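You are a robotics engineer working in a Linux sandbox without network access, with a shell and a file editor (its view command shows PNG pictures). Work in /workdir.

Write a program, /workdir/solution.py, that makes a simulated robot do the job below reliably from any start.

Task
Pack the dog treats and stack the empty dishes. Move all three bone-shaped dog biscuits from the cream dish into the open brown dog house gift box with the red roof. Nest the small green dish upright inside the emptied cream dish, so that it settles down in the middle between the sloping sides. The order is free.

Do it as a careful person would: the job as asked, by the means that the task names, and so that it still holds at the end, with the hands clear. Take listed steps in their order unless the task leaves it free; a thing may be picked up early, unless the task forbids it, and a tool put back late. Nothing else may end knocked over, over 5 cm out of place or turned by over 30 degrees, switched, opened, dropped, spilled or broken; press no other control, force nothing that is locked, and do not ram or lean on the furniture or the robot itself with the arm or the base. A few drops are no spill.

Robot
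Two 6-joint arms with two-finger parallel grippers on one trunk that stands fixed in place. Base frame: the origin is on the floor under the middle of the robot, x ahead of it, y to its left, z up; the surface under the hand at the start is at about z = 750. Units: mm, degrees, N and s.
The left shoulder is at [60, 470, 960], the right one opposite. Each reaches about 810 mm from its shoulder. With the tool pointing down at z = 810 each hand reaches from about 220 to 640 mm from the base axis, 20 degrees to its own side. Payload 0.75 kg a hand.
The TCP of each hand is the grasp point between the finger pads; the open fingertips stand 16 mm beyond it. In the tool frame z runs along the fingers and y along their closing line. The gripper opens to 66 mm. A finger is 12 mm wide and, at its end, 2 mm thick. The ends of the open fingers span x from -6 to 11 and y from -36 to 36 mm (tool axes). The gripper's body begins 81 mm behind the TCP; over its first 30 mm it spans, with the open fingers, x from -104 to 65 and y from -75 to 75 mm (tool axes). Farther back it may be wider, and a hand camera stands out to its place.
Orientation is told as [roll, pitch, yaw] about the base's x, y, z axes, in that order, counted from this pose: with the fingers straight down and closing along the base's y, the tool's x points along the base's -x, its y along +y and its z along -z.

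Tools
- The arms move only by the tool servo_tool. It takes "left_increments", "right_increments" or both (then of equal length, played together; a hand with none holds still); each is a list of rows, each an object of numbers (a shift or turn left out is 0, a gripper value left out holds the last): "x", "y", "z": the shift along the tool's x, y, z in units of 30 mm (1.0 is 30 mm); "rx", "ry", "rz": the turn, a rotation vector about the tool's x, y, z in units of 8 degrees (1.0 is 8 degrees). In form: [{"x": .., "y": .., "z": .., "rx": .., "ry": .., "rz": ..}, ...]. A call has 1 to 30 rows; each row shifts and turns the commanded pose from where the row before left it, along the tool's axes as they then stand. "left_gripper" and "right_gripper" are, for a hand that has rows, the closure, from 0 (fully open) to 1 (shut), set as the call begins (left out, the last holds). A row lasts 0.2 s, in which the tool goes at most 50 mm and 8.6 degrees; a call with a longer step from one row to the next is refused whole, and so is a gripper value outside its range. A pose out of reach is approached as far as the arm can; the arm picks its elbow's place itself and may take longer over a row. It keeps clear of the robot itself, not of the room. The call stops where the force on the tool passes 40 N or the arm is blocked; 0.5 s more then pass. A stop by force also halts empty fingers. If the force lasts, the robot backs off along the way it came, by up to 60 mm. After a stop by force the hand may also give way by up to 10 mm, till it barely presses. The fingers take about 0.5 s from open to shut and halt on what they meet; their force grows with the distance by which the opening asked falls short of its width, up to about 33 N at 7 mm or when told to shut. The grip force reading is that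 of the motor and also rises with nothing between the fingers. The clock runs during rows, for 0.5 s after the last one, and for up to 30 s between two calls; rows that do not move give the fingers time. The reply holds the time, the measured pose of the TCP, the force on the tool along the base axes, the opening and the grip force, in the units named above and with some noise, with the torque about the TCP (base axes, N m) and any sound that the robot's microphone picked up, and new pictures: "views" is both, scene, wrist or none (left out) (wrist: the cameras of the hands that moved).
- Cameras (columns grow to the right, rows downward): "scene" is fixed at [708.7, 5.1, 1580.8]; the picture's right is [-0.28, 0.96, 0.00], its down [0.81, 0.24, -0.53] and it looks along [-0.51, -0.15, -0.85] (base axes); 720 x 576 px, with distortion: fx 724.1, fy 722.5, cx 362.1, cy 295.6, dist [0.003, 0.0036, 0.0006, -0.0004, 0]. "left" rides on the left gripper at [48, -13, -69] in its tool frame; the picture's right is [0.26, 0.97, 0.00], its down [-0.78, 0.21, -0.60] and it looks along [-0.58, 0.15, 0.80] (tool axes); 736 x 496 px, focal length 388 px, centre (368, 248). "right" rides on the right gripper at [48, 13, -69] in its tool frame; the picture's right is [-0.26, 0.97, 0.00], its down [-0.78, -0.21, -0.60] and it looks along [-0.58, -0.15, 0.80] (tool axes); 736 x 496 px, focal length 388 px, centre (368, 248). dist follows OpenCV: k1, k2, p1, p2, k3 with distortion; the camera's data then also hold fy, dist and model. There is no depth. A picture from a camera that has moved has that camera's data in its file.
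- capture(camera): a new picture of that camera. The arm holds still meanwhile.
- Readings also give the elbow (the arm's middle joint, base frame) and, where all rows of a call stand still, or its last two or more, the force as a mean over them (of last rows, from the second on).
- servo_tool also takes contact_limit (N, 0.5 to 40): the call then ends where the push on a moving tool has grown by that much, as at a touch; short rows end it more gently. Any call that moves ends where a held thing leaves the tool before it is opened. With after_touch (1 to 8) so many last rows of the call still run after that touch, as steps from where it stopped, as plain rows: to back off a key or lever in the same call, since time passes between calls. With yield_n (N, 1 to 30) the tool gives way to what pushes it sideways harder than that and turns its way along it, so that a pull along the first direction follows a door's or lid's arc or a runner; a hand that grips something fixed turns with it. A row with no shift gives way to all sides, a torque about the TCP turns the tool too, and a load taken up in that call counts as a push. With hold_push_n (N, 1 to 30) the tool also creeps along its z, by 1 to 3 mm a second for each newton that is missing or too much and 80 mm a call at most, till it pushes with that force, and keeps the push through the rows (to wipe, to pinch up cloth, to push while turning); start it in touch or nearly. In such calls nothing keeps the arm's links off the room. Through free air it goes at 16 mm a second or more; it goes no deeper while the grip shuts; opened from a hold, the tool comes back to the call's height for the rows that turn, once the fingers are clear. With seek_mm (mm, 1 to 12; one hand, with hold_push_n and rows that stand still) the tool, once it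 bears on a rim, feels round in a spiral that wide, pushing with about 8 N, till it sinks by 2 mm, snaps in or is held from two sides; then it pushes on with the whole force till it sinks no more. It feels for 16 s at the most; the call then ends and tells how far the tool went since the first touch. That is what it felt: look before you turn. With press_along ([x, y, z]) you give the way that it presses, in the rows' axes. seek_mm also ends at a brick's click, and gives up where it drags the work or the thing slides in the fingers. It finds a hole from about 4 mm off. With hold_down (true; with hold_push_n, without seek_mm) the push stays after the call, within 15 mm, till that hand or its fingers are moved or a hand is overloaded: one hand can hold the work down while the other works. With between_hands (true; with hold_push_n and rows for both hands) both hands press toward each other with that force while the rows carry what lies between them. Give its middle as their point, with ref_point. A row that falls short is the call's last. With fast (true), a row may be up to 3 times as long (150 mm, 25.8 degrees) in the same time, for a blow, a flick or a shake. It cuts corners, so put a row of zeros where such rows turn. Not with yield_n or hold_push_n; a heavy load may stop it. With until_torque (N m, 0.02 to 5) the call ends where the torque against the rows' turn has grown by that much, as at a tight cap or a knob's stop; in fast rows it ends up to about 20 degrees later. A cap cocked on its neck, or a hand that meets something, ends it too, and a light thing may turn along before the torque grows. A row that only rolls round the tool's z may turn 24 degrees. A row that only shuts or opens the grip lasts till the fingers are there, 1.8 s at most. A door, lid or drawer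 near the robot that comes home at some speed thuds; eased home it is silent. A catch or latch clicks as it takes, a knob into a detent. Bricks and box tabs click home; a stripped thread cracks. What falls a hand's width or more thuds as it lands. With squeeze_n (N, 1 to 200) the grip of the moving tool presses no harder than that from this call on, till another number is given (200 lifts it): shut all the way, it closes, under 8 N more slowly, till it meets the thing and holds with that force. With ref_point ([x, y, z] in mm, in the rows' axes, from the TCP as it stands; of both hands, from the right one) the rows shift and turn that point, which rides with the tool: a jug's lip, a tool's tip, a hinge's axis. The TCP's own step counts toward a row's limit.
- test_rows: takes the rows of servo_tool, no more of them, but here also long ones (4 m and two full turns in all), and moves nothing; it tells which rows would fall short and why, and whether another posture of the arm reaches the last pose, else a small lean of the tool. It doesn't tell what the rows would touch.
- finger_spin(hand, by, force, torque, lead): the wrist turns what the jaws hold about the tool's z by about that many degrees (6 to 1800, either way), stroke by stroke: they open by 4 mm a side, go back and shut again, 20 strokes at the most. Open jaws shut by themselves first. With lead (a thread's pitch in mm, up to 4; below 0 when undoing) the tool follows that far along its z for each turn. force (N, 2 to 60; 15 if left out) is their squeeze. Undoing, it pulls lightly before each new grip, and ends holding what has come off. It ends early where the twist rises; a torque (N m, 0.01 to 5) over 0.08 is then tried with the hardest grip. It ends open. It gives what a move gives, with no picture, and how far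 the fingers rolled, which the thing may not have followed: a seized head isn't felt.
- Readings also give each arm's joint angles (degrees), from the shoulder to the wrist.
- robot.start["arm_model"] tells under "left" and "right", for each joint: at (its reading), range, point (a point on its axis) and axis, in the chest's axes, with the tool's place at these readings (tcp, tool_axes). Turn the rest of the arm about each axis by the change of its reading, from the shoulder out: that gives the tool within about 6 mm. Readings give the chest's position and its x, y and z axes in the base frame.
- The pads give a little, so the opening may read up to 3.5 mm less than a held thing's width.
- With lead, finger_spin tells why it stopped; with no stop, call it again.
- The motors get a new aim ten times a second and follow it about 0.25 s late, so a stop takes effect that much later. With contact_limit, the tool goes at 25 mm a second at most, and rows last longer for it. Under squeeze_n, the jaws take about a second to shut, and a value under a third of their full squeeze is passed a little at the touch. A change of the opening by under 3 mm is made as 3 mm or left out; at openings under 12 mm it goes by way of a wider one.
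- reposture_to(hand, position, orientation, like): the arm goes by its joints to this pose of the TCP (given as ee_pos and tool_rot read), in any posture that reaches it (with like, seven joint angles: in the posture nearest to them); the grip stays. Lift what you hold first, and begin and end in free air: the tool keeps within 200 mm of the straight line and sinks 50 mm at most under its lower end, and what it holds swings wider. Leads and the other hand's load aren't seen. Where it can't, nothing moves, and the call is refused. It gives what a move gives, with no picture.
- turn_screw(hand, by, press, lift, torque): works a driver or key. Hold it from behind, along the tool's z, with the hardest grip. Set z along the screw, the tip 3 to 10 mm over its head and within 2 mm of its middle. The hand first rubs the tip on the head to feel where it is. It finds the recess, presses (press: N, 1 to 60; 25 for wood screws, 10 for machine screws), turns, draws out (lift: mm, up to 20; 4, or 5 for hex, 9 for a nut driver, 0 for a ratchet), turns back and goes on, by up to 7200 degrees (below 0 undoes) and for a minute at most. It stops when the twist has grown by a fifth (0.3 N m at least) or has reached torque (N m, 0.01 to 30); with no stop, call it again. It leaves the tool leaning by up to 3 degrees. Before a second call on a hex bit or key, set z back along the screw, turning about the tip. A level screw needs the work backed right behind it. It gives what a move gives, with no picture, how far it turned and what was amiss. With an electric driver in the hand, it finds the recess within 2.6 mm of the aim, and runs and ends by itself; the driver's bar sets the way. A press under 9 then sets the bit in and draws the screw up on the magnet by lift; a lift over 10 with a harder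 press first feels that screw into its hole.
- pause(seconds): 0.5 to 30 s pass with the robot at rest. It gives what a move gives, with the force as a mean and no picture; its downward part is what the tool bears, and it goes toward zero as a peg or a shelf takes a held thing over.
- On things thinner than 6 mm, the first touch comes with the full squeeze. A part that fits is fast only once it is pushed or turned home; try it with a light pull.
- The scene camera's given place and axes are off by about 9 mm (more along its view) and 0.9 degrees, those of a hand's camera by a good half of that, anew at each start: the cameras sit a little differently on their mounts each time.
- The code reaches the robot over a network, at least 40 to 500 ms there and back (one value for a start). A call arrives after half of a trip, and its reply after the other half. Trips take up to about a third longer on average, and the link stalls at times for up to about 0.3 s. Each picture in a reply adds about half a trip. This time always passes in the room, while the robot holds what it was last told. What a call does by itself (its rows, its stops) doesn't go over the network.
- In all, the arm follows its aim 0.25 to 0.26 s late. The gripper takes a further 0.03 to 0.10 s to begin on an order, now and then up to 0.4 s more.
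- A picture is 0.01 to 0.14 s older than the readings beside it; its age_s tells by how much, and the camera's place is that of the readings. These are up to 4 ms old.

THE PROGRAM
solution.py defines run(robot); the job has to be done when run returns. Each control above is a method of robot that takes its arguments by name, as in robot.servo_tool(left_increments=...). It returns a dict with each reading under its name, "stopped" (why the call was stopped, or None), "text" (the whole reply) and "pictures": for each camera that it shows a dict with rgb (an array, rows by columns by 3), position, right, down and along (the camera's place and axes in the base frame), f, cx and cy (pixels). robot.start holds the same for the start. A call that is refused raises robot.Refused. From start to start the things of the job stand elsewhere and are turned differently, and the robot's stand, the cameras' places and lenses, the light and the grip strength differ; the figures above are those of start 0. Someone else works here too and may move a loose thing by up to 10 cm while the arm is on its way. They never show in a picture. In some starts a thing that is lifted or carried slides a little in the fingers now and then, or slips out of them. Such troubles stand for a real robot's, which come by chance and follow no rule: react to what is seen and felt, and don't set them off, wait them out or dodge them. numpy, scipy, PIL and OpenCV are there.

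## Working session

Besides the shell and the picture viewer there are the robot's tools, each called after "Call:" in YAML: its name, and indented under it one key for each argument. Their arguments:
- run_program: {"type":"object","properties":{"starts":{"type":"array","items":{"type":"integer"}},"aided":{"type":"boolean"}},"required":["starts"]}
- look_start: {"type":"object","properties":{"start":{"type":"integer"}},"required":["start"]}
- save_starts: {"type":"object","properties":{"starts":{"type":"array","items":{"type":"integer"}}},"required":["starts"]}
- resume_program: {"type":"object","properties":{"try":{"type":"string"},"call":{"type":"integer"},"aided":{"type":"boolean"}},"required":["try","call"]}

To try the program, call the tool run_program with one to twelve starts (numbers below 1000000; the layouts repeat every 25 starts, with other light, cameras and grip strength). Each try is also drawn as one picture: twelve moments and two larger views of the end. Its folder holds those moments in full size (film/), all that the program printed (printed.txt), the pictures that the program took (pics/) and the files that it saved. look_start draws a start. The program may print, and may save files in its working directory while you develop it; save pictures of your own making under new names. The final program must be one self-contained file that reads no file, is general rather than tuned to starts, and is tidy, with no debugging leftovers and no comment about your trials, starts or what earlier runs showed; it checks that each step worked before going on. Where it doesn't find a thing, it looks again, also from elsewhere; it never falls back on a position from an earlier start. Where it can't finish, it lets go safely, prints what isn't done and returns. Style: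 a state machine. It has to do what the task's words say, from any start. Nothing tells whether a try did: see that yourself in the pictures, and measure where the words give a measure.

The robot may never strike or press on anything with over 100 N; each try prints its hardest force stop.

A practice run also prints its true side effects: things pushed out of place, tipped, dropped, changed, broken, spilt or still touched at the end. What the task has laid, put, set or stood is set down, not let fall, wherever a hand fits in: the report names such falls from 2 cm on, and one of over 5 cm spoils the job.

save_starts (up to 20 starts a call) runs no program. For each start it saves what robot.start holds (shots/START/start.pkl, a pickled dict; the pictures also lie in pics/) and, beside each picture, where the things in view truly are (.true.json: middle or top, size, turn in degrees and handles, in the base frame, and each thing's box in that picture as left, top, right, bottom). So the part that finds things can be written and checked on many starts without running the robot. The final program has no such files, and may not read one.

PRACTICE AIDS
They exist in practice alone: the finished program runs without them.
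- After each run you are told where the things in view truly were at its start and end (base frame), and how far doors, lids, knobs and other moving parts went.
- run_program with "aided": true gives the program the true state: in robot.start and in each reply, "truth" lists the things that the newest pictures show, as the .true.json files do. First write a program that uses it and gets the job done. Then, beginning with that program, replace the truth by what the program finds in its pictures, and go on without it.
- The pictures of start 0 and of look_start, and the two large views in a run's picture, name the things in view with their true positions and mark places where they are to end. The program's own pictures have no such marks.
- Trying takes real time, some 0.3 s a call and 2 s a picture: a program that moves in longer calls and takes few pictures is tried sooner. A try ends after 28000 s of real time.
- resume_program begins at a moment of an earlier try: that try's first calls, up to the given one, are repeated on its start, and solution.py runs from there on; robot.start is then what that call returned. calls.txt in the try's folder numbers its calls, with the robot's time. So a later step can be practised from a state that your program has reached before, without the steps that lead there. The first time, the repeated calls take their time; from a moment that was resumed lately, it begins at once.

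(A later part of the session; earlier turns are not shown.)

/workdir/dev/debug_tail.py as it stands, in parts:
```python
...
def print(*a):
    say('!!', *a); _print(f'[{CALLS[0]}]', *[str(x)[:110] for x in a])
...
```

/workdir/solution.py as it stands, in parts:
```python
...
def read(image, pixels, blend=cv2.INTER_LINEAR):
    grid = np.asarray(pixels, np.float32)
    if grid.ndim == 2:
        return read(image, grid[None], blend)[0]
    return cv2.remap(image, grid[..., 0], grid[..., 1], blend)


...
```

Call:
run_program:
  starts: [624,600,601,602,603,604,605,606,607,608,609,610]

```text
start 624: the program ran to its end; ended at 221 s after 75 calls; force stops 0; side effects: none; picture: runs/026_start624/film.png
truly, at the start (base frame, mm): dog biscuit middle [278.0, -46.0, 761.0], turned -87.0 degrees; dog house gift box middle [544.0, -48.0, 794.0], turned 50.0 degrees; dog biscuit middle [300.0, -50.0, 761.0], turned -94.0 degrees; dog biscuit middle [322.0, -54.0, 761.0], turned -88.0 degrees; bead dish middle [353.0, -310.0, 765.0], turned 88.0 degrees; treat dish middle [300.0, -50.0, 766.0], turned -90.0 degrees; gift box roof middle [528.0, -34.0, 850.0], turned to 200.0 degrees (shut 0.0, open 200.0); stamping platform lid middle [495.0, 190.0, 764.0], turned to -0.3 degrees (shut 0.0, open 180.0); white card scrap middle [533.0, -239.0, 750.0], its own corners [[491.0, -185.0, 750.0], [491.0, -293.0, 750.0], [575.0, -294.0, 750.0], [575.0, -186.0, 750.0]], 100% lying open; stamping platform middle [499.0, 190.0, 759.0], turned -90.0 degrees; woof word stamp middle [515.0, 185.0, 760.0], turned 90.0 degrees; small acrylic block middle [536.0, -370.0, 762.0], turned -85.0 degrees
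truly, at the end (base frame, mm): dog biscuit middle [557.0, -59.0, 764.0], turned -143.0 degrees; dog house gift box middle [544.0, -48.0, 794.0], turned 50.0 degrees; dog biscuit middle [560.0, -58.0, 755.0], turned -131.0 degrees; dog biscuit middle [557.0, -59.0, 773.0], turned -134.0 degrees; bead dish middle [307.0, -36.0, 772.0], turned 121.0 degrees; treat dish middle [306.0, -36.0, 766.0], turned -90.0 degrees; cream card middle [440.0, 380.0, 750.0], its own corners [[399.0, 430.0, 750.0], [407.0, 325.0, 750.0], [481.0, 330.0, 750.0], [473.0, 435.0, 750.0]], 100% lying open; kraft card middle [450.0, 510.0, 750.0], its own corners [[418.0, 566.0, 750.0], [409.0, 461.0, 750.0], [482.0, 454.0, 750.0], [491.0, 559.0, 750.0]], 100% lying open; small acrylic block middle [536.0, -370.0, 762.0], turned -85.0 degrees; stamp scrubbing pad middle [470.0, -660.0, 757.0], turned -90.0 degrees; blue card blank middle [600.0, 460.0, 750.0], its own corners [[522.0, 562.0, 750.0], [530.0, 352.0, 750.0], [678.0, 358.0, 750.0], [670.0, 568.0, 750.0]], 100% lying open; black ink pad middle [630.0, -453.0, 760.0], turned -109.0 degrees; dog stamp middle [622.0, -351.0, 769.0], turned -90.0 degrees; white card scrap middle [533.0, -239.0, 750.0], its own corners [[491.0, -185.0, 750.0], [491.0, -293.0, 750.0], [575.0, -294.0, 750.0], [575.0, -186.0, 750.0]], 100% lying open; black ink pad lid middle [630.0, -453.0, 755.0], turned -109.0 degrees; large acrylic block middle [623.0, -353.0, 758.0], turned 90.0 degrees
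truly, parts that move: gift box roof turns from 0 (shut) to 200 (open) degrees: 200 at the start, 200 to 200 on the way, 200 at the end; stamping platform lid turns from 0 (shut) to 180 (open) degrees: -0.3 at the start, -0.3 to -0.3 on the way, -0.3 at the end; stamp case lid turns from 0 (shut) to 178 (open) degrees: -0 at the start, -0 to -0 on the way, -0 at the end
Setback: the green dish is no longer where it was
Done: the biscuits are in the box and the green dish is nested in the cream dish.

start 600: the program ran to its end; ended at 212 s after 63 calls; force stops 0; side effects: none; picture: runs/026_start600/film.png
truly, at the start (base frame, mm): dog biscuit middle [278.0, 4.0, 761.0], turned -87.0 degrees; dog house gift box middle [491.0, -55.0, 794.0], turned 12.0 degrees; dog biscuit middle [300.0, 0.0, 761.0], turned -94.0 degrees; dog biscuit middle [322.0, -4.0, 761.0], turned -88.0 degrees; bead dish middle [321.0, -293.0, 765.0], turned -139.0 degrees; treat dish middle [300.0, 0.0, 766.0], turned -90.0 degrees; gift box roof middle [487.0, -34.0, 850.0], turned to 200.0 degrees (shut 0.0, open 200.0); stamping platform lid middle [495.0, 240.0, 764.0], turned to -0.3 degrees (shut 0.0, open 180.0); stamping platform middle [499.0, 240.0, 759.0], turned -90.0 degrees; woof word stamp middle [515.0, 235.0, 760.0], turned 90.0 degrees; white card scrap middle [533.0, -190.0, 750.0], its own corners [[491.0, -135.0, 750.0], [491.0, -243.0, 750.0], [575.0, -244.0, 750.0], [575.0, -136.0, 750.0]], 100% lying open; kraft card offcut middle [675.0, 160.0, 750.0], its own corners [[681.0, 200.0, 750.0], [638.0, 145.0, 750.0], [669.0, 120.0, 750.0], [712.0, 175.0, 750.0]], 100% lying open
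truly, at the end (base frame, mm): dog house gift box middle [491.0, -55.0, 794.0], turned 12.0 degrees; dog biscuit middle [496.0, -72.0, 773.0], turned -166.0 degrees; bead dish middle [301.0, 2.0, 772.0], turned 161.0 degrees; treat dish middle [301.0, 0.0, 766.0], turned -90.0 degrees; cream card middle [440.0, 430.0, 750.0], its own corners [[400.0, 480.0, 750.0], [407.0, 375.0, 750.0], [481.0, 380.0, 750.0], [473.0, 485.0, 750.0]], 100% lying open; kraft card middle [450.0, 560.0, 750.0], its own corners [[418.0, 615.0, 750.0], [409.0, 511.0, 750.0], [482.0, 504.0, 750.0], [492.0, 609.0, 750.0]], 100% lying open; stamp scrubbing pad middle [470.0, -610.0, 757.0], turned -90.0 degrees; small acrylic block middle [536.0, -320.0, 762.0], turned -85.0 degrees; stamping platform lid middle [495.0, 240.0, 764.0], turned to -0.3 degrees (shut 0.0, open 180.0); stamping platform middle [499.0, 240.0, 759.0], turned -90.0 degrees; woof word stamp middle [515.0, 235.0, 760.0], turned 90.0 degrees; blue card blank middle [600.0, 510.0, 750.0], its own corners [[523.0, 612.0, 750.0], [530.0, 402.0, 750.0], [678.0, 408.0, 750.0], [670.0, 617.0, 750.0]], 100% lying open; black ink pad middle [629.0, -404.0, 760.0], turned -109.0 degrees; black ink pad lid middle [629.0, -404.0, 755.0], turned -109.0 degrees; bowl stamp middle [594.0, -615.0, 756.0], turned -90.0 degrees; dog stamp middle [622.0, -302.0, 769.0], turned -90.0 degrees
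truly, parts that move: gift box roof turns from 0 (shut) to 200 (open) degrees: 200 at the start, 200 to 200 on the way, 200 at the end; stamping platform lid turns from 0 (shut) to 180 (open) degrees: -0.3 at the start, -0.3 to -0.3 on the way, -0.3 at the end; stamp case lid turns from 0 (shut) to 178 (open) degrees: -0 at the start, -0 to -0 on the way, -0 at the end
Setback: the biscuit has slid in the fingers
Done: the biscuits are in the box and the green dish is nested in the cream dish.

start 601: the program ran to its end; ended at 164 s after 63 calls; force stops 0; side effects: none; picture: runs/026_start601/film.png
truly, at the start (base frame, mm): dog biscuit middle [378.0, -46.0, 761.0], turned -87.0 degrees; dog house gift box middle [542.0, -132.0, 794.0], turned 157.0 degrees; dog biscuit middle [400.0, -50.0, 761.0], turned -94.0 degrees; dog biscuit middle [422.0, -54.0, 761.0], turned -88.0 degrees; bead dish middle [458.0, -255.0, 765.0], turned -87.0 degrees; treat dish middle [400.0, -50.0, 766.0], turned -90.0 degrees; gift box roof middle [533.0, -152.0, 850.0], turned to 200.0 degrees (shut 0.0, open 200.0)
truly, at the end (base frame, mm): dog biscuit middle [546.0, -113.0, 755.0], turned -27.0 degrees; dog house gift box middle [542.0, -132.0, 794.0], turned 157.0 degrees; dog biscuit middle [543.0, -114.0, 764.0], turned 156.0 degrees; dog biscuit middle [547.0, -107.0, 773.0], turned 161.0 degrees; bead dish middle [404.0, -47.0, 772.0], turned -101.0 degrees; treat dish middle [401.0, -45.0, 766.0], turned -89.0 degrees; kraft card middle [550.0, 510.0, 750.0], its own corners [[518.0, 565.0, 750.0], [509.0, 461.0, 750.0], [582.0, 454.0, 750.0], [592.0, 559.0, 750.0]], 100% lying open; gift box roof middle [533.0, -152.0, 850.0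], turned to 200.0 degrees (shut 0.0, open 200.0); small acrylic block middle [636.0, -370.0, 762.0], turned -85.0 degrees; stamp scrubbing pad middle [570.0, -660.0, 757.0], turned -90.0 degrees
truly, parts that move: gift box roof turns from 0 (shut) to 200 (open) degrees: 200 at the start, 200 to 200 on the way, 200 at the end; stamping platform lid turns from 0 (shut) to 180 (open) degrees: -0.3 at the start, -0.3 to -0.3 on the way, -0.3 at the end
Done: the biscuits are in the box and the green dish is nested in the cream dish.

start 602: the program ran to its end; ended at 171 s after 62 calls; force stops 0; side effects: none; picture: runs/026_start602/film.png
truly, at the start (base frame, mm): dog biscuit middle [328.0, -46.0, 761.0], turned -87.0 degrees; dog house gift box middle [531.0, -37.0, 794.0], turned -136.0 degrees; dog biscuit middle [350.0, -50.0, 761.0], turned -94.0 degrees; dog biscuit middle [372.0, -54.0, 761.0], turned -88.0 degrees; bead dish middle [343.0, -317.0, 765.0], turned 76.0 degrees; treat dish middle [350.0, -50.0, 766.0], turned -90.0 degrees; gift box roof middle [546.0, -53.0, 850.0], turned to 200.0 degrees (shut 0.0, open 200.0); stamping platform lid middle [545.0, 190.0, 764.0], turned to -0.3 degrees (shut 0.0, open 180.0); stamping platform middle [549.0, 190.0, 759.0], turned -90.0 degrees; woof word stamp middle [565.0, 185.0, 760.0], turned 90.0 degrees; cream card middle [490.0, 380.0, 750.0], its own corners [[449.0, 430.0, 750.0], [457.0, 325.0, 750.0], [531.0, 330.0, 750.0], [523.0, 435.0, 750.0]], 100% lying open
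truly, at the end (base frame, mm): dog biscuit middle [521.0, -17.0, 773.0], turned 42.0 degrees; dog house gift box middle [531.0, -37.0, 794.0], turned -135.0 degrees; dog biscuit middle [524.0, -18.0, 755.0], turned 49.0 degrees; dog biscuit middle [520.0, -25.0, 764.0], turned -125.0 degrees; bead dish middle [355.0, -39.0, 772.0], turned 98.0 degrees; treat dish middle [351.0, -38.0, 766.0], turned -88.0 degrees; cream card middle [490.0, 380.0, 750.0], its own corners [[449.0, 430.0, 750.0], [457.0, 325.0, 750.0], [531.0, 330.0, 750.0], [523.0, 435.0, 750.0]], 100% lying open; kraft card middle [500.0, 510.0, 750.0], its own corners [[468.0, 566.0, 750.0], [459.0, 461.0, 750.0], [532.0, 454.0, 750.0], [541.0, 559.0, 750.0]], 100% lying open; small acrylic block middle [586.0, -370.0, 762.0], turned -85.0 degrees; stamp scrubbing pad middle [520.0, -660.0, 757.0], turned -90.0 degrees; blue card blank middle [650.0, 460.0, 750.0], its own corners [[572.0, 562.0, 750.0], [580.0, 352.0, 750.0], [728.0, 358.0, 750.0], [720.0, 568.0, 750.0]], 100% lying open; white card scrap middle [583.0, -239.0, 750.0], its own corners [[541.0, -185.0, 750.0], [541.0, -293.0, 750.0], [625.0, -294.0, 750.0], [625.0, -186.0, 750.0]], 100% lying open; stamping platform lid middle [545.0, 190.0, 764.0], turned to -0.3 degrees (shut 0.0, open 180.0)
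truly, parts that move: gift box roof turns from 0 (shut) to 200 (open) degrees: 200 at the start, 200 to 200 on the way, 200 at the end; stamping platform lid turns from 0 (shut) to 180 (open) degrees: -0.3 at the start, -0.3 to -0.3 on the way, -0.3 at the end
Done: the biscuits are in the box and the green dish is nested in the cream dish.

start 603: the program ran to its end; ended at 175 s after 62 calls; force stops 0; side effects: none; picture: runs/026_start603/film.png
truly, at the start (base frame, mm): dog biscuit middle [378.0, 4.0, 761.0], turned -87.0 degrees; dog house gift box middle [568.0, 10.0, 794.0], turned -15.0 degrees; dog biscuit middle [400.0, 0.0, 761.0], turned -94.0 degrees; dog biscuit middle [422.0, -4.0, 761.0], turned -88.0 degrees; bead dish middle [395.0, -257.0, 765.0], turned 100.0 degrees; treat dish middle [400.0, 0.0, 766.0], turned -90.0 degrees; gift box roof middle [573.0, 31.0, 850.0], turned to 200.0 degrees (shut 0.0, open 200.0)
truly, at the end (base frame, mm): dog biscuit middle [568.0, 0.0, 755.0], turned 164.0 degrees; dog house gift box middle [568.0, 9.0, 794.0], turned -15.0 degrees; dog biscuit middle [562.0, -16.0, 759.0], turned 164.0 degrees; dog biscuit middle [574.0, 25.0, 759.0], turned 162.0 degrees; bead dish middle [399.0, 12.0, 772.0], turned 143.0 degrees; treat dish middle [398.0, 10.0, 766.0], turned -85.0 degrees; cream card middle [540.0, 430.0, 750.0], its own corners [[500.0, 480.0, 750.0], [507.0, 375.0, 750.0], [581.0, 380.0, 750.0], [573.0, 485.0, 750.0]], 100% lying open; kraft card middle [550.0, 560.0, 750.0], its own corners [[518.0, 615.0, 750.0], [509.0, 511.0, 750.0], [582.0, 504.0, 750.0], [592.0, 609.0, 750.0]], 100% lying open; stamp scrubbing pad middle [570.0, -610.0, 757.0], turned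 -90.0 degrees
truly, parts that move: gift box roof turns from 0 (shut) to 200 (open) degrees: 200 at the start, 200 to 200 on the way, 200 at the end; stamping platform lid turns from 0 (shut) to 180 (open) degrees: -0.3 at the start, -0.3 to -0.3 on the way, -0.3 at the end
Done: the biscuits are in the box and the green dish is nested in the cream dish.

start 604: the program ran to its end; ended at 201 s after 70 calls; force stops 0; side effects: none; picture: runs/026_start604/film.png
truly, at the start (base frame, mm): dog biscuit middle [328.0, 54.0, 761.0], turned -87.0 degrees; dog house gift box middle [566.0, 46.0, 794.0], turned 164.0 degrees; dog biscuit middle [350.0, 50.0, 761.0], turned -94.0 degrees; dog biscuit middle [372.0, 46.0, 761.0], turned -88.0 degrees; bead dish middle [367.0, -222.0, 765.0], turned 61.0 degrees; treat dish middle [350.0, 50.0, 766.0], turned -90.0 degrees; gift box roof middle [560.0, 25.0, 850.0], turned to 200.0 degrees (shut 0.0, open 200.0); stamping platform lid middle [545.0, 290.0, 764.0], turned to -0.3 degrees (shut 0.0, open 180.0)
truly, at the end (base frame, mm): dog biscuit middle [577.0, 61.0, 755.0], turned -11.0 degrees; dog house gift box middle [562.0, 47.0, 794.0], turned 167.0 degrees; dog biscuit middle [576.0, 61.0, 764.0], turned -10.0 degrees; dog biscuit middle [574.0, 56.0, 773.0], turned -8.0 degrees; bead dish middle [346.0, 53.0, 772.0], turned 95.0 degrees; treat dish middle [346.0, 52.0, 766.0], turned -88.0 degrees; cream card middle [490.0, 480.0, 750.0], its own corners [[450.0, 530.0, 750.0], [457.0, 425.0, 750.0], [531.0, 430.0, 750.0], [523.0, 535.0, 750.0]], 100% lying open; stamp scrubbing pad middle [520.0, -560.0, 757.0], turned -90.0 degrees; kraft card middle [500.0, 610.0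, 750.0], its own corners [[468.0, 665.0, 750.0], [459.0, 561.0, 750.0], [532.0, 554.0, 750.0], [542.0, 659.0, 750.0]], 100% lying open; stamping platform lid middle [545.0, 290.0, 764.0], turned to -0.3 degrees (shut 0.0, open 180.0); stamping platform middle [549.0, 290.0, 759.0], turned -90.0 degrees; woof word stamp middle [565.0, 285.0, 760.0], turned 90.0 degrees; small acrylic block middle [586.0, -270.0, 762.0], turned -85.0 degrees
truly, parts that move: gift box roof turns from 0 (shut) to 200 (open) degrees: 200 at the start, 200 to 200 on the way, 200 at the end; stamping platform lid turns from 0 (shut) to 180 (open) degrees: -0.3 at the start, -0.3 to -0.3 on the way, -0.3 at the end
Setback: the fingers closed on nothing
Done: the biscuits are in the box and the green dish is nested in the cream dish.

start 605: the program ran to its end; ended at 172 s after 62 calls; force stops 0; side effects: none; picture: runs/026_start605/film.png
truly, at the start (base frame, mm): dog biscuit middle [328.0, 4.0, 761.0], turned -87.0 degrees; dog house gift box middle [507.0, 74.0, 794.0], turned 72.0 degrees; dog biscuit middle [350.0, 0.0, 761.0], turned -94.0 degrees; dog biscuit middle [372.0, -4.0, 761.0], turned -88.0 degrees; bead dish middle [355.0, -279.0, 765.0], turned 31.0 degrees; treat dish middle [350.0, 0.0, 766.0], turned -90.0 degrees; gift box roof middle [486.0, 80.0, 850.0], turned to 200.0 degrees (shut 0.0, open 200.0); white card scrap middle [583.0, -189.0, 750.0], its own corners [[541.0, -135.0, 750.0], [541.0, -243.0, 750.0], [625.0, -244.0, 750.0], [625.0, -136.0, 750.0]], 100% lying open; small acrylic block middle [586.0, -320.0, 762.0], turned -85.0 degrees; stamping platform lid middle [545.0, 240.0, 764.0], turned to -0.3 degrees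 (shut 0.0, open 180.0); stamping platform middle [549.0, 240.0, 759.0], turned -90.0 degrees; woof word stamp middle [565.0, 235.0, 760.0], turned 90.0 degrees; dog stamp middle [672.0, -301.0, 769.0], turned -90.0 degrees; large acrylic block middle [673.0, -303.0, 758.0], turned 90.0 degrees; cream card middle [490.0, 430.0, 750.0], its own corners [[449.0, 480.0, 750.0], [457.0, 375.0, 750.0], [531.0, 380.0, 750.0], [523.0, 485.0, 750.0]], 100% lying open
truly, at the end (base frame, mm): dog house gift box middle [507.0, 74.0, 794.0], turned 73.0 degrees; dog biscuit middle [531.0, 73.0, 773.0], turned 69.0 degrees; bead dish middle [351.0, 4.0, 772.0], turned 72.0 degrees; treat dish middle [349.0, 2.0, 766.0], turned -91.0 degrees; cream card middle [490.0, 430.0, 750.0], its own corners [[449.0, 480.0, 750.0], [457.0, 375.0, 750.0], [531.0, 380.0, 750.0], [523.0, 485.0, 750.0]], 100% lying open; kraft card middle [500.0, 560.0, 750.0], its own corners [[468.0, 616.0, 750.0], [459.0, 511.0, 750.0], [532.0, 504.0, 750.0], [541.0, 609.0, 750.0]], 100% lying open; stamp scrubbing pad middle [520.0, -610.0, 757.0], turned -90.0 degrees; small acrylic block middle [586.0, -320.0, 762.0], turned -85.0 degrees; stamping platform lid middle [545.0, 240.0, 764.0], turned to -0.3 degrees (shut 0.0, open 180.0); stamping platform middle [549.0, 240.0, 759.0], turned -90.0 degrees; woof word stamp middle [565.0, 235.0, 760.0], turned 90.0 degrees
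truly, parts that move: gift box roof turns from 0 (shut) to 200 (open) degrees: 200 at the start, 200 to 200 on the way, 200 at the end; stamping platform lid turns from 0 (shut) to 180 (open) degrees: -0.3 at the start, -0.3 to -0.3 on the way, -0.3 at the end
Done: the biscuits are in the box and the green dish is nested in the cream dish.

start 606: the program ran to its end; ended at 181 s after 61 calls; force stops 0; side effects: none; picture: runs/026_start606/film.png
truly, at the start (base frame, mm): dog biscuit middle [328.0, -46.0, 761.0], turned -87.0 degrees; dog house gift box middle [658.0, -72.0, 794.0], turned 86.0 degrees; dog biscuit middle [350.0, -50.0, 761.0], turned -94.0 degrees; dog biscuit middle [372.0, -54.0, 761.0], turned -88.0 degrees; bead dish middle [290.0, -254.0, 765.0], turned 22.0 degrees; treat dish middle [350.0, -50.0, 766.0], turned -90.0 degrees; stamping platform lid middle [545.0, 190.0, 764.0], turned to -0.3 degrees (shut 0.0, open 180.0); gift box roof middle [636.0, -70.0, 850.0], turned to 200.0 degrees (shut 0.0, open 200.0); stamping platform middle [549.0, 190.0, 759.0], turned -90.0 degrees; woof word stamp middle [565.0, 185.0, 760.0], turned 90.0 degrees
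truly, at the end (base frame, mm): dog biscuit middle [686.0, -95.0, 759.0], turned -96.0 degrees; dog house gift box middle [658.0, -74.0, 794.0], turned 84.0 degrees; dog biscuit middle [681.0, -59.0, 755.0], turned 60.0 degrees; dog biscuit middle [667.0, -92.0, 762.0], turned 72.0 degrees; bead dish middle [354.0, -53.0, 772.0], turned 62.0 degrees; treat dish middle [351.0, -54.0, 766.0], turned -89.0 degrees; cream card middle [490.0, 380.0, 750.0], its own corners [[449.0, 430.0, 750.0], [457.0, 325.0, 750.0], [531.0, 330.0, 750.0], [523.0, 435.0, 750.0]], 100% lying open; kraft card middle [500.0, 510.0, 750.0], its own corners [[468.0, 566.0, 750.0], [459.0, 461.0, 750.0], [532.0, 454.0, 750.0], [541.0, 559.0, 750.0]], 100% lying open; stamp scrubbing pad middle [520.0, -660.0, 757.0], turned -90.0 degrees; blue card blank middle [650.0, 460.0, 750.0], its own corners [[572.0, 562.0, 750.0], [580.0, 352.0, 750.0], [728.0, 358.0, 750.0], [720.0, 568.0, 750.0]], 100% lying open; white card scrap middle [583.0, -239.0, 750.0], its own corners [[541.0, -185.0, 750.0], [541.0, -293.0, 750.0], [625.0, -294.0, 750.0], [625.0, -186.0, 750.0]], 100% lying open
truly, parts that move: stamping platform lid turns from 0 (shut) to 180 (open) degrees: -0.3 at the start, -0.3 to -0.3 on the way, -0.3 at the end; gift box roof turns from 0 (shut) to 200 (open) degrees: 200 at the start, 200 to 200 on the way, 200 at the end
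Done: the biscuits are in the box and the green dish is nested in the cream dish.

start 607: the program ran to its end; ended at 171 s after 57 calls; force stops 0; side effects: none; picture: runs/026_start607/film.png
truly, at the start (base frame, mm): dog biscuit middle [328.0, 4.0, 761.0], turned -87.0 degrees; dog house gift box middle [522.0, -28.0, 794.0], turned -83.0 degrees; dog biscuit middle [350.0, 0.0, 761.0], turned -94.0 degrees; dog biscuit middle [372.0, -4.0, 761.0], turned -88.0 degrees; bead dish middle [304.0, -161.0, 765.0], turned 104.0 degrees; treat dish middle [350.0, 0.0, 766.0], turned -90.0 degrees; gift box roof middle [544.0, -25.0, 850.0], turned to 200.0 degrees (shut 0.0, open 200.0); white card scrap middle [583.0, -189.0, 750.0], its own corners [[541.0, -135.0, 750.0], [541.0, -243.0, 750.0], [625.0, -244.0, 750.0], [625.0, -136.0, 750.0]], 100% lying open; small acrylic block middle [586.0, -320.0, 762.0], turned -85.0 degrees; stamping platform lid middle [545.0, 240.0, 764.0], turned to -0.3 degrees (shut 0.0, open 180.0)
truly, at the end (base frame, mm): dog biscuit middle [502.0, -28.0, 764.0], turned -98.0 degrees; dog house gift box middle [522.0, -28.0, 794.0], turned -83.0 degrees; dog biscuit middle [502.0, -27.0, 755.0], turned -105.0 degrees; dog biscuit middle [504.0, -28.0, 773.0], turned -91.0 degrees; bead dish middle [351.0, 13.0, 772.0], turned 170.0 degrees; treat dish middle [350.0, 12.0, 766.0], turned -89.0 degrees; cream card middle [490.0, 430.0, 750.0], its own corners [[449.0, 480.0, 750.0], [457.0, 375.0, 750.0], [531.0, 380.0, 750.0], [523.0, 485.0, 750.0]], 100% lying open; kraft card middle [500.0, 560.0, 750.0], its own corners [[468.0, 616.0, 750.0], [459.0, 511.0, 750.0], [532.0, 504.0, 750.0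], [541.0, 609.0, 750.0]], 100% lying open; stamp scrubbing pad middle [520.0, -610.0, 757.0], turned -90.0 degrees; small acrylic block middle [586.0, -320.0, 762.0], turned -85.0 degrees; stamping platform lid middle [545.0, 240.0, 764.0], turned to -0.3 degrees (shut 0.0, open 180.0); stamping platform middle [549.0, 240.0, 759.0], turned -90.0 degrees; woof word stamp middle [565.0, 235.0, 760.0], turned 90.0 degrees
truly, parts that move: gift box roof turns from 0 (shut) to 200 (open) degrees: 200 at the start, 200 to 200 on the way, 200 at the end; stamping platform lid turns from 0 (shut) to 180 (open) degrees: -0.3 at the start, -0.3 to -0.3 on the way, -0.3 at the end
Done: the biscuits are in the box and the green dish is nested in the cream dish.

start 608: the program ran to its end; ended at 174 s after 63 calls; force stops 0; side effects: none; picture: runs/026_start608/film.png
truly, at the start (base frame, mm): dog biscuit middle [328.0, 4.0, 761.0], turned -87.0 degrees; dog house gift box middle [555.0, -36.0, 794.0], turned -137.0 degrees; dog biscuit middle [350.0, 0.0, 761.0], turned -94.0 degrees; dog biscuit middle [372.0, -4.0, 761.0], turned -88.0 degrees; bead dish middle [325.0, -296.0, 765.0], turned 82.0 degrees; treat dish middle [350.0, 0.0, 766.0], turned -90.0 degrees; gift box roof middle [570.0, -51.0, 850.0], turned to 200.0 degrees (shut 0.0, open 200.0); stamping platform lid middle [545.0, 240.0, 764.0], turned to -0.3 degrees (shut 0.0, open 180.0); stamping platform middle [549.0, 240.0, 759.0], turned -90.0 degrees; woof word stamp middle [565.0, 235.0, 760.0], turned 90.0 degrees; cream card middle [490.0, 430.0, 750.0], its own corners [[450.0, 480.0, 750.0], [457.0, 375.0, 750.0], [531.0, 380.0, 750.0], [523.0, 485.0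, 750.0]], 100% lying open
truly, at the end (base frame, mm): dog house gift box middle [554.0, -34.0, 794.0], turned -138.0 degrees; dog biscuit middle [549.0, -42.0, 755.0], turned 37.0 degrees; bead dish middle [349.0, 0.0, 772.0], turned 131.0 degrees; treat dish middle [348.0, 1.0, 766.0], turned -90.0 degrees; cream card middle [490.0, 430.0, 750.0], its own corners [[450.0, 480.0, 750.0], [457.0, 375.0, 750.0], [531.0, 380.0, 750.0], [523.0, 485.0, 750.0]], 100% lying open; kraft card middle [500.0, 560.0, 750.0], its own corners [[468.0, 615.0, 750.0], [459.0, 511.0, 750.0], [532.0, 504.0, 750.0], [542.0, 609.0, 750.0]], 100% lying open; stamp scrubbing pad middle [520.0, -610.0, 757.0], turned -90.0 degrees; small acrylic block middle [586.0, -320.0, 762.0], turned -85.0 degrees; stamping platform lid middle [545.0, 240.0, 764.0], turned to -0.3 degrees (shut 0.0, open 180.0); stamping platform middle [549.0, 240.0, 759.0], turned -90.0 degrees; woof word stamp middle [565.0, 235.0, 760.0], turned 90.0 degrees; blue card blank middle [650.0, 510.0, 750.0], its own corners [[573.0, 612.0, 750.0], [580.0, 402.0, 750.0], [728.0, 407.0, 750.0], [720.0, 617.0, 750.0]], 100% lying open
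truly, parts that move: gift box roof turns from 0 (shut) to 200 (open) degrees: 200 at the start, 200 to 200 on the way, 200 at the end; stamping platform lid turns from 0 (shut) to 180 (open) degrees: -0.3 at the start, -0.3 to -0.3 on the way, -0.3 at the end
Done: the biscuits are in the box and the green dish is nested in the cream dish.

start 609: the program ran to its end; ended at 174 s after 63 calls; force stops 0; side effects: none; picture: runs/026_start609/film.png
truly, at the start (base frame, mm): dog biscuit middle [278.0, 54.0, 761.0], turned -87.0 degrees; dog house gift box middle [628.0, 89.0, 794.0], turned -1.0 degrees; dog biscuit middle [300.0, 50.0, 761.0], turned -94.0 degrees; dog biscuit middle [322.0, 46.0, 761.0], turned -88.0 degrees; bead dish middle [280.0, -221.0, 765.0], turned -36.0 degrees; treat dish middle [300.0, 50.0, 766.0], turned -90.0 degrees; white card scrap middle [533.0, -140.0, 750.0], its own corners [[491.0, -85.0, 750.0], [491.0, -193.0, 750.0], [575.0, -194.0, 750.0], [575.0, -86.0, 750.0]], 100% lying open; small acrylic block middle [536.0, -270.0, 762.0], turned -85.0 degrees; stamping platform lid middle [495.0, 290.0, 764.0], turned to -0.3 degrees (shut 0.0, open 180.0); gift box roof middle [628.0, 111.0, 850.0], turned to 200.0 degrees (shut 0.0, open 200.0); stamping platform middle [499.0, 290.0, 759.0], turned -90.0 degrees
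truly, at the end (base frame, mm): dog house gift box middle [628.0, 89.0, 794.0], turned 0.0 degrees; dog biscuit middle [615.0, 89.0, 755.0], turned 154.0 degrees; dog biscuit middle [628.0, 67.0, 764.0], turned -15.0 degrees; bead dish middle [300.0, 56.0, 772.0], turned -42.0 degrees; treat dish middle [300.0, 56.0, 766.0], turned -91.0 degrees; cream card middle [440.0, 480.0, 750.0], its own corners [[400.0, 530.0, 750.0], [407.0, 425.0, 750.0], [481.0, 430.0, 750.0], [473.0, 535.0, 750.0]], 100% lying open; stamp scrubbing pad middle [470.0, -560.0, 757.0], turned -90.0 degrees; kraft card middle [450.0, 610.0, 750.0], its own corners [[418.0, 665.0, 750.0], [409.0, 561.0, 750.0], [482.0, 554.0, 750.0], [492.0, 659.0, 750.0]], 100% lying open; stamping platform lid middle [495.0, 290.0, 764.0], turned to -0.3 degrees (shut 0.0, open 180.0); stamping platform middle [499.0, 290.0, 759.0], turned -90.0 degrees; woof word stamp middle [515.0, 285.0, 760.0], turned 90.0 degrees; small acrylic block middle [536.0, -270.0, 762.0], turned -85.0 degrees; stamp case lid middle [619.0, -565.0, 766.0], turned to -0.0 degrees (shut 0.0, open 178.0); blue card blank middle [600.0, 560.0, 750.0], its own corners [[523.0, 662.0, 750.0], [530.0, 452.0, 750.0], [678.0, 458.0, 750.0], [670.0, 667.0, 750.0]], 100% lying open; black ink pad middle [629.0, -354.0, 760.0], turned -109.0 degrees; stamp case middle [617.0, -565.0, 754.0], turned -90.0 degrees
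truly, parts that move: stamping platform lid turns from 0 (shut) to 180 (open) degrees: -0.3 at the start, -0.3 to -0.3 on the way, -0.3 at the end; gift box roof turns from 0 (shut) to 200 (open) degrees: 200 at the start, 200 to 200 on the way, 200 at the end; stamp case lid turns from 0 (shut) to 178 (open) degrees: -0 at the start, -0 to -0 on the way, -0 at the end; mister pump head slides from 0 (shut) to 5 (open) mm: -0 at the start, -0 to -0 on the way, -0 at the end
Done: the biscuits are in the box and the green dish is nested in the cream dish.

start 610: the program ran to its end; ended at 158 s after 60 calls; force stops 0; side effects: none; picture: runs/026_start610/film.png
truly, at the start (base frame, mm): dog biscuit middle [328.0, 54.0, 761.0], turned -87.0 degrees; dog house gift box middle [537.0, 77.0, 794.0], turned 24.0 degrees; dog biscuit middle [350.0, 50.0, 761.0], turned -94.0 degrees; dog biscuit middle [372.0, 46.0, 761.0], turned -88.0 degrees; bead dish middle [337.0, -154.0, 765.0], turned -143.0 degrees; treat dish middle [350.0, 50.0, 766.0], turned -90.0 degrees; gift box roof middle [528.0, 97.0, 850.0], turned to 200.0 degrees (shut 0.0, open 200.0); stamping platform lid middle [545.0, 290.0, 764.0], turned to -0.3 degrees (shut 0.0, open 180.0); stamping platform middle [549.0, 290.0, 759.0], turned -90.0 degrees; woof word stamp middle [565.0, 285.0, 760.0], turned 90.0 degrees
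truly, at the end (base frame, mm): dog house gift box middle [537.0, 77.0, 794.0], turned 24.0 degrees; dog biscuit middle [538.0, 71.0, 759.0], turned -166.0 degrees; bead dish middle [345.0, 45.0, 772.0], turned -55.0 degrees; treat dish middle [349.0, 45.0, 766.0], turned -92.0 degrees; cream card middle [490.0, 480.0, 750.0], its own corners [[449.0, 530.0, 750.0], [457.0, 425.0, 750.0], [531.0, 430.0, 750.0], [523.0, 535.0, 750.0]], 100% lying open; stamp scrubbing pad middle [520.0, -560.0, 757.0], turned -90.0 degrees; kraft card middle [500.0, 610.0, 750.0], its own corners [[468.0, 666.0, 750.0], [459.0, 561.0, 750.0], [532.0, 554.0, 750.0], [541.0, 659.0, 750.0]], 100% lying open; stamping platform lid middle [545.0, 290.0, 764.0], turned to -0.3 degrees (shut 0.0, open 180.0); stamping platform middle [549.0, 290.0, 759.0], turned -90.0 degrees; woof word stamp middle [565.0, 285.0, 760.0], turned 90.0 degrees; small acrylic block middle [586.0, -270.0, 762.0], turned -85.0 degrees
truly, parts that move: gift box roof turns from 0 (shut) to 200 (open) degrees: 200 at the start, 200 to 200 on the way, 200 at the end; stamping platform lid turns from 0 (shut) to 180 (open) degrees: -0.3 at the start, -0.3 to -0.3 on the way, -0.3 at the end
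Done: the biscuits are in the box and the green dish is nested in the cream dish.
```

```bash
cd /workdir && cmp solution.py dev/final_v3.py && cmp solution.py runs/026_start610/solution.py && python3 -m dev.t_final 026_ && echo ok
```

```text
ok
```

View /tmp/a.png

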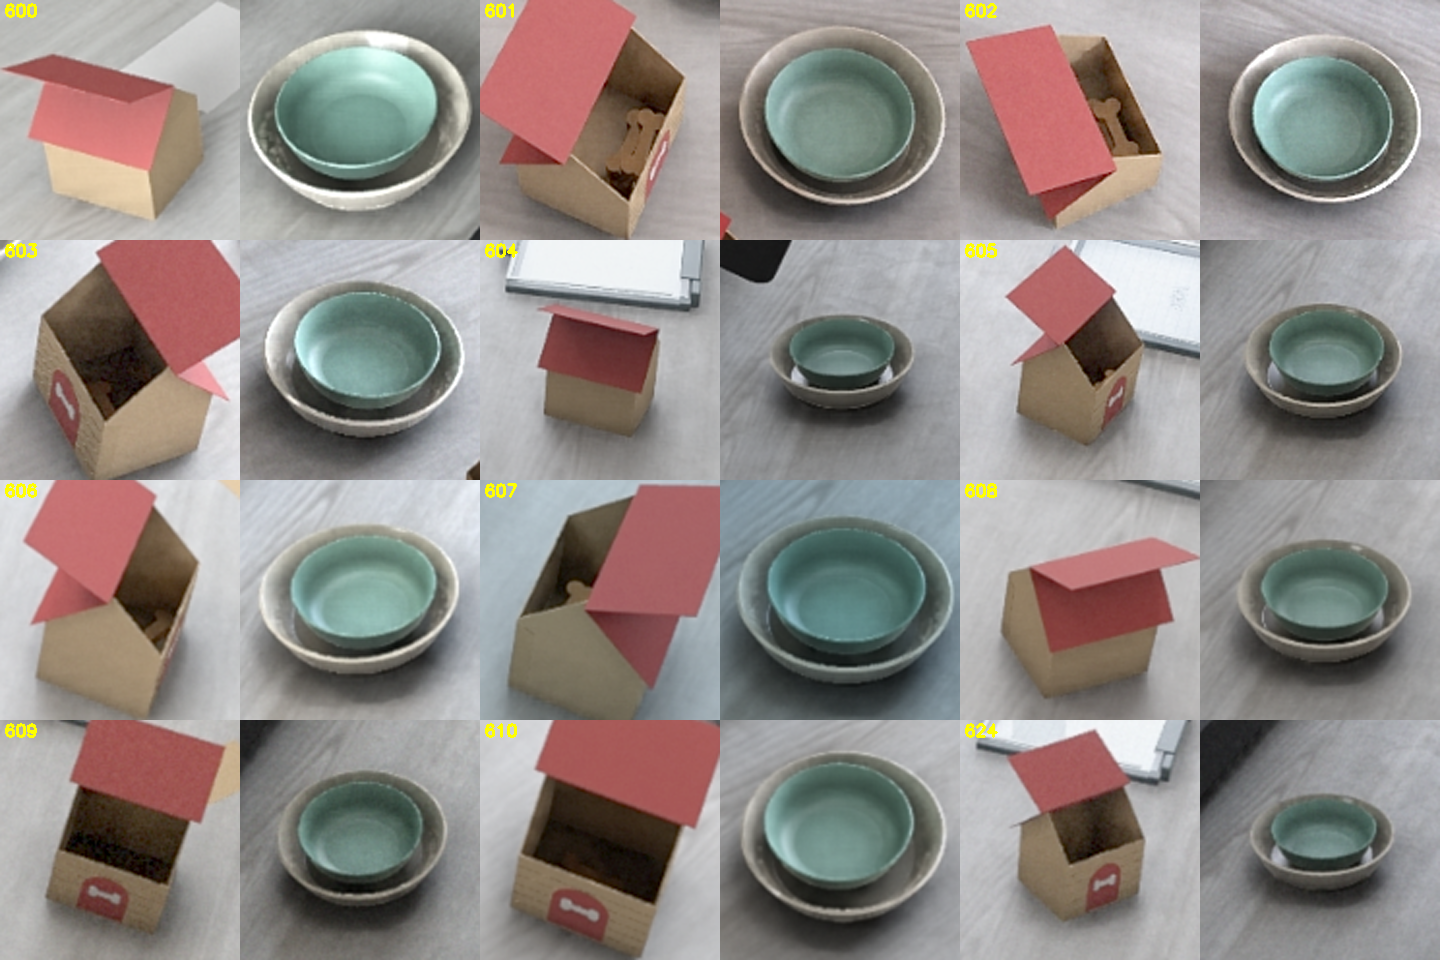

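```bash
cd /workdir && cmp solution.py dev/final_v3.py && echo same && wc -l solution.py && python3 -c "import ast;ast.parse(open('solution.py').read());print('ok')" && grep -nE "truth|open\(|imwrite|np\.save|pickle" solution.py | head; ls
```

```text
same
1669 solution.py
ok
build.sh
dev
pics
runs
shots
solution.py
src
start0
tab.py
```

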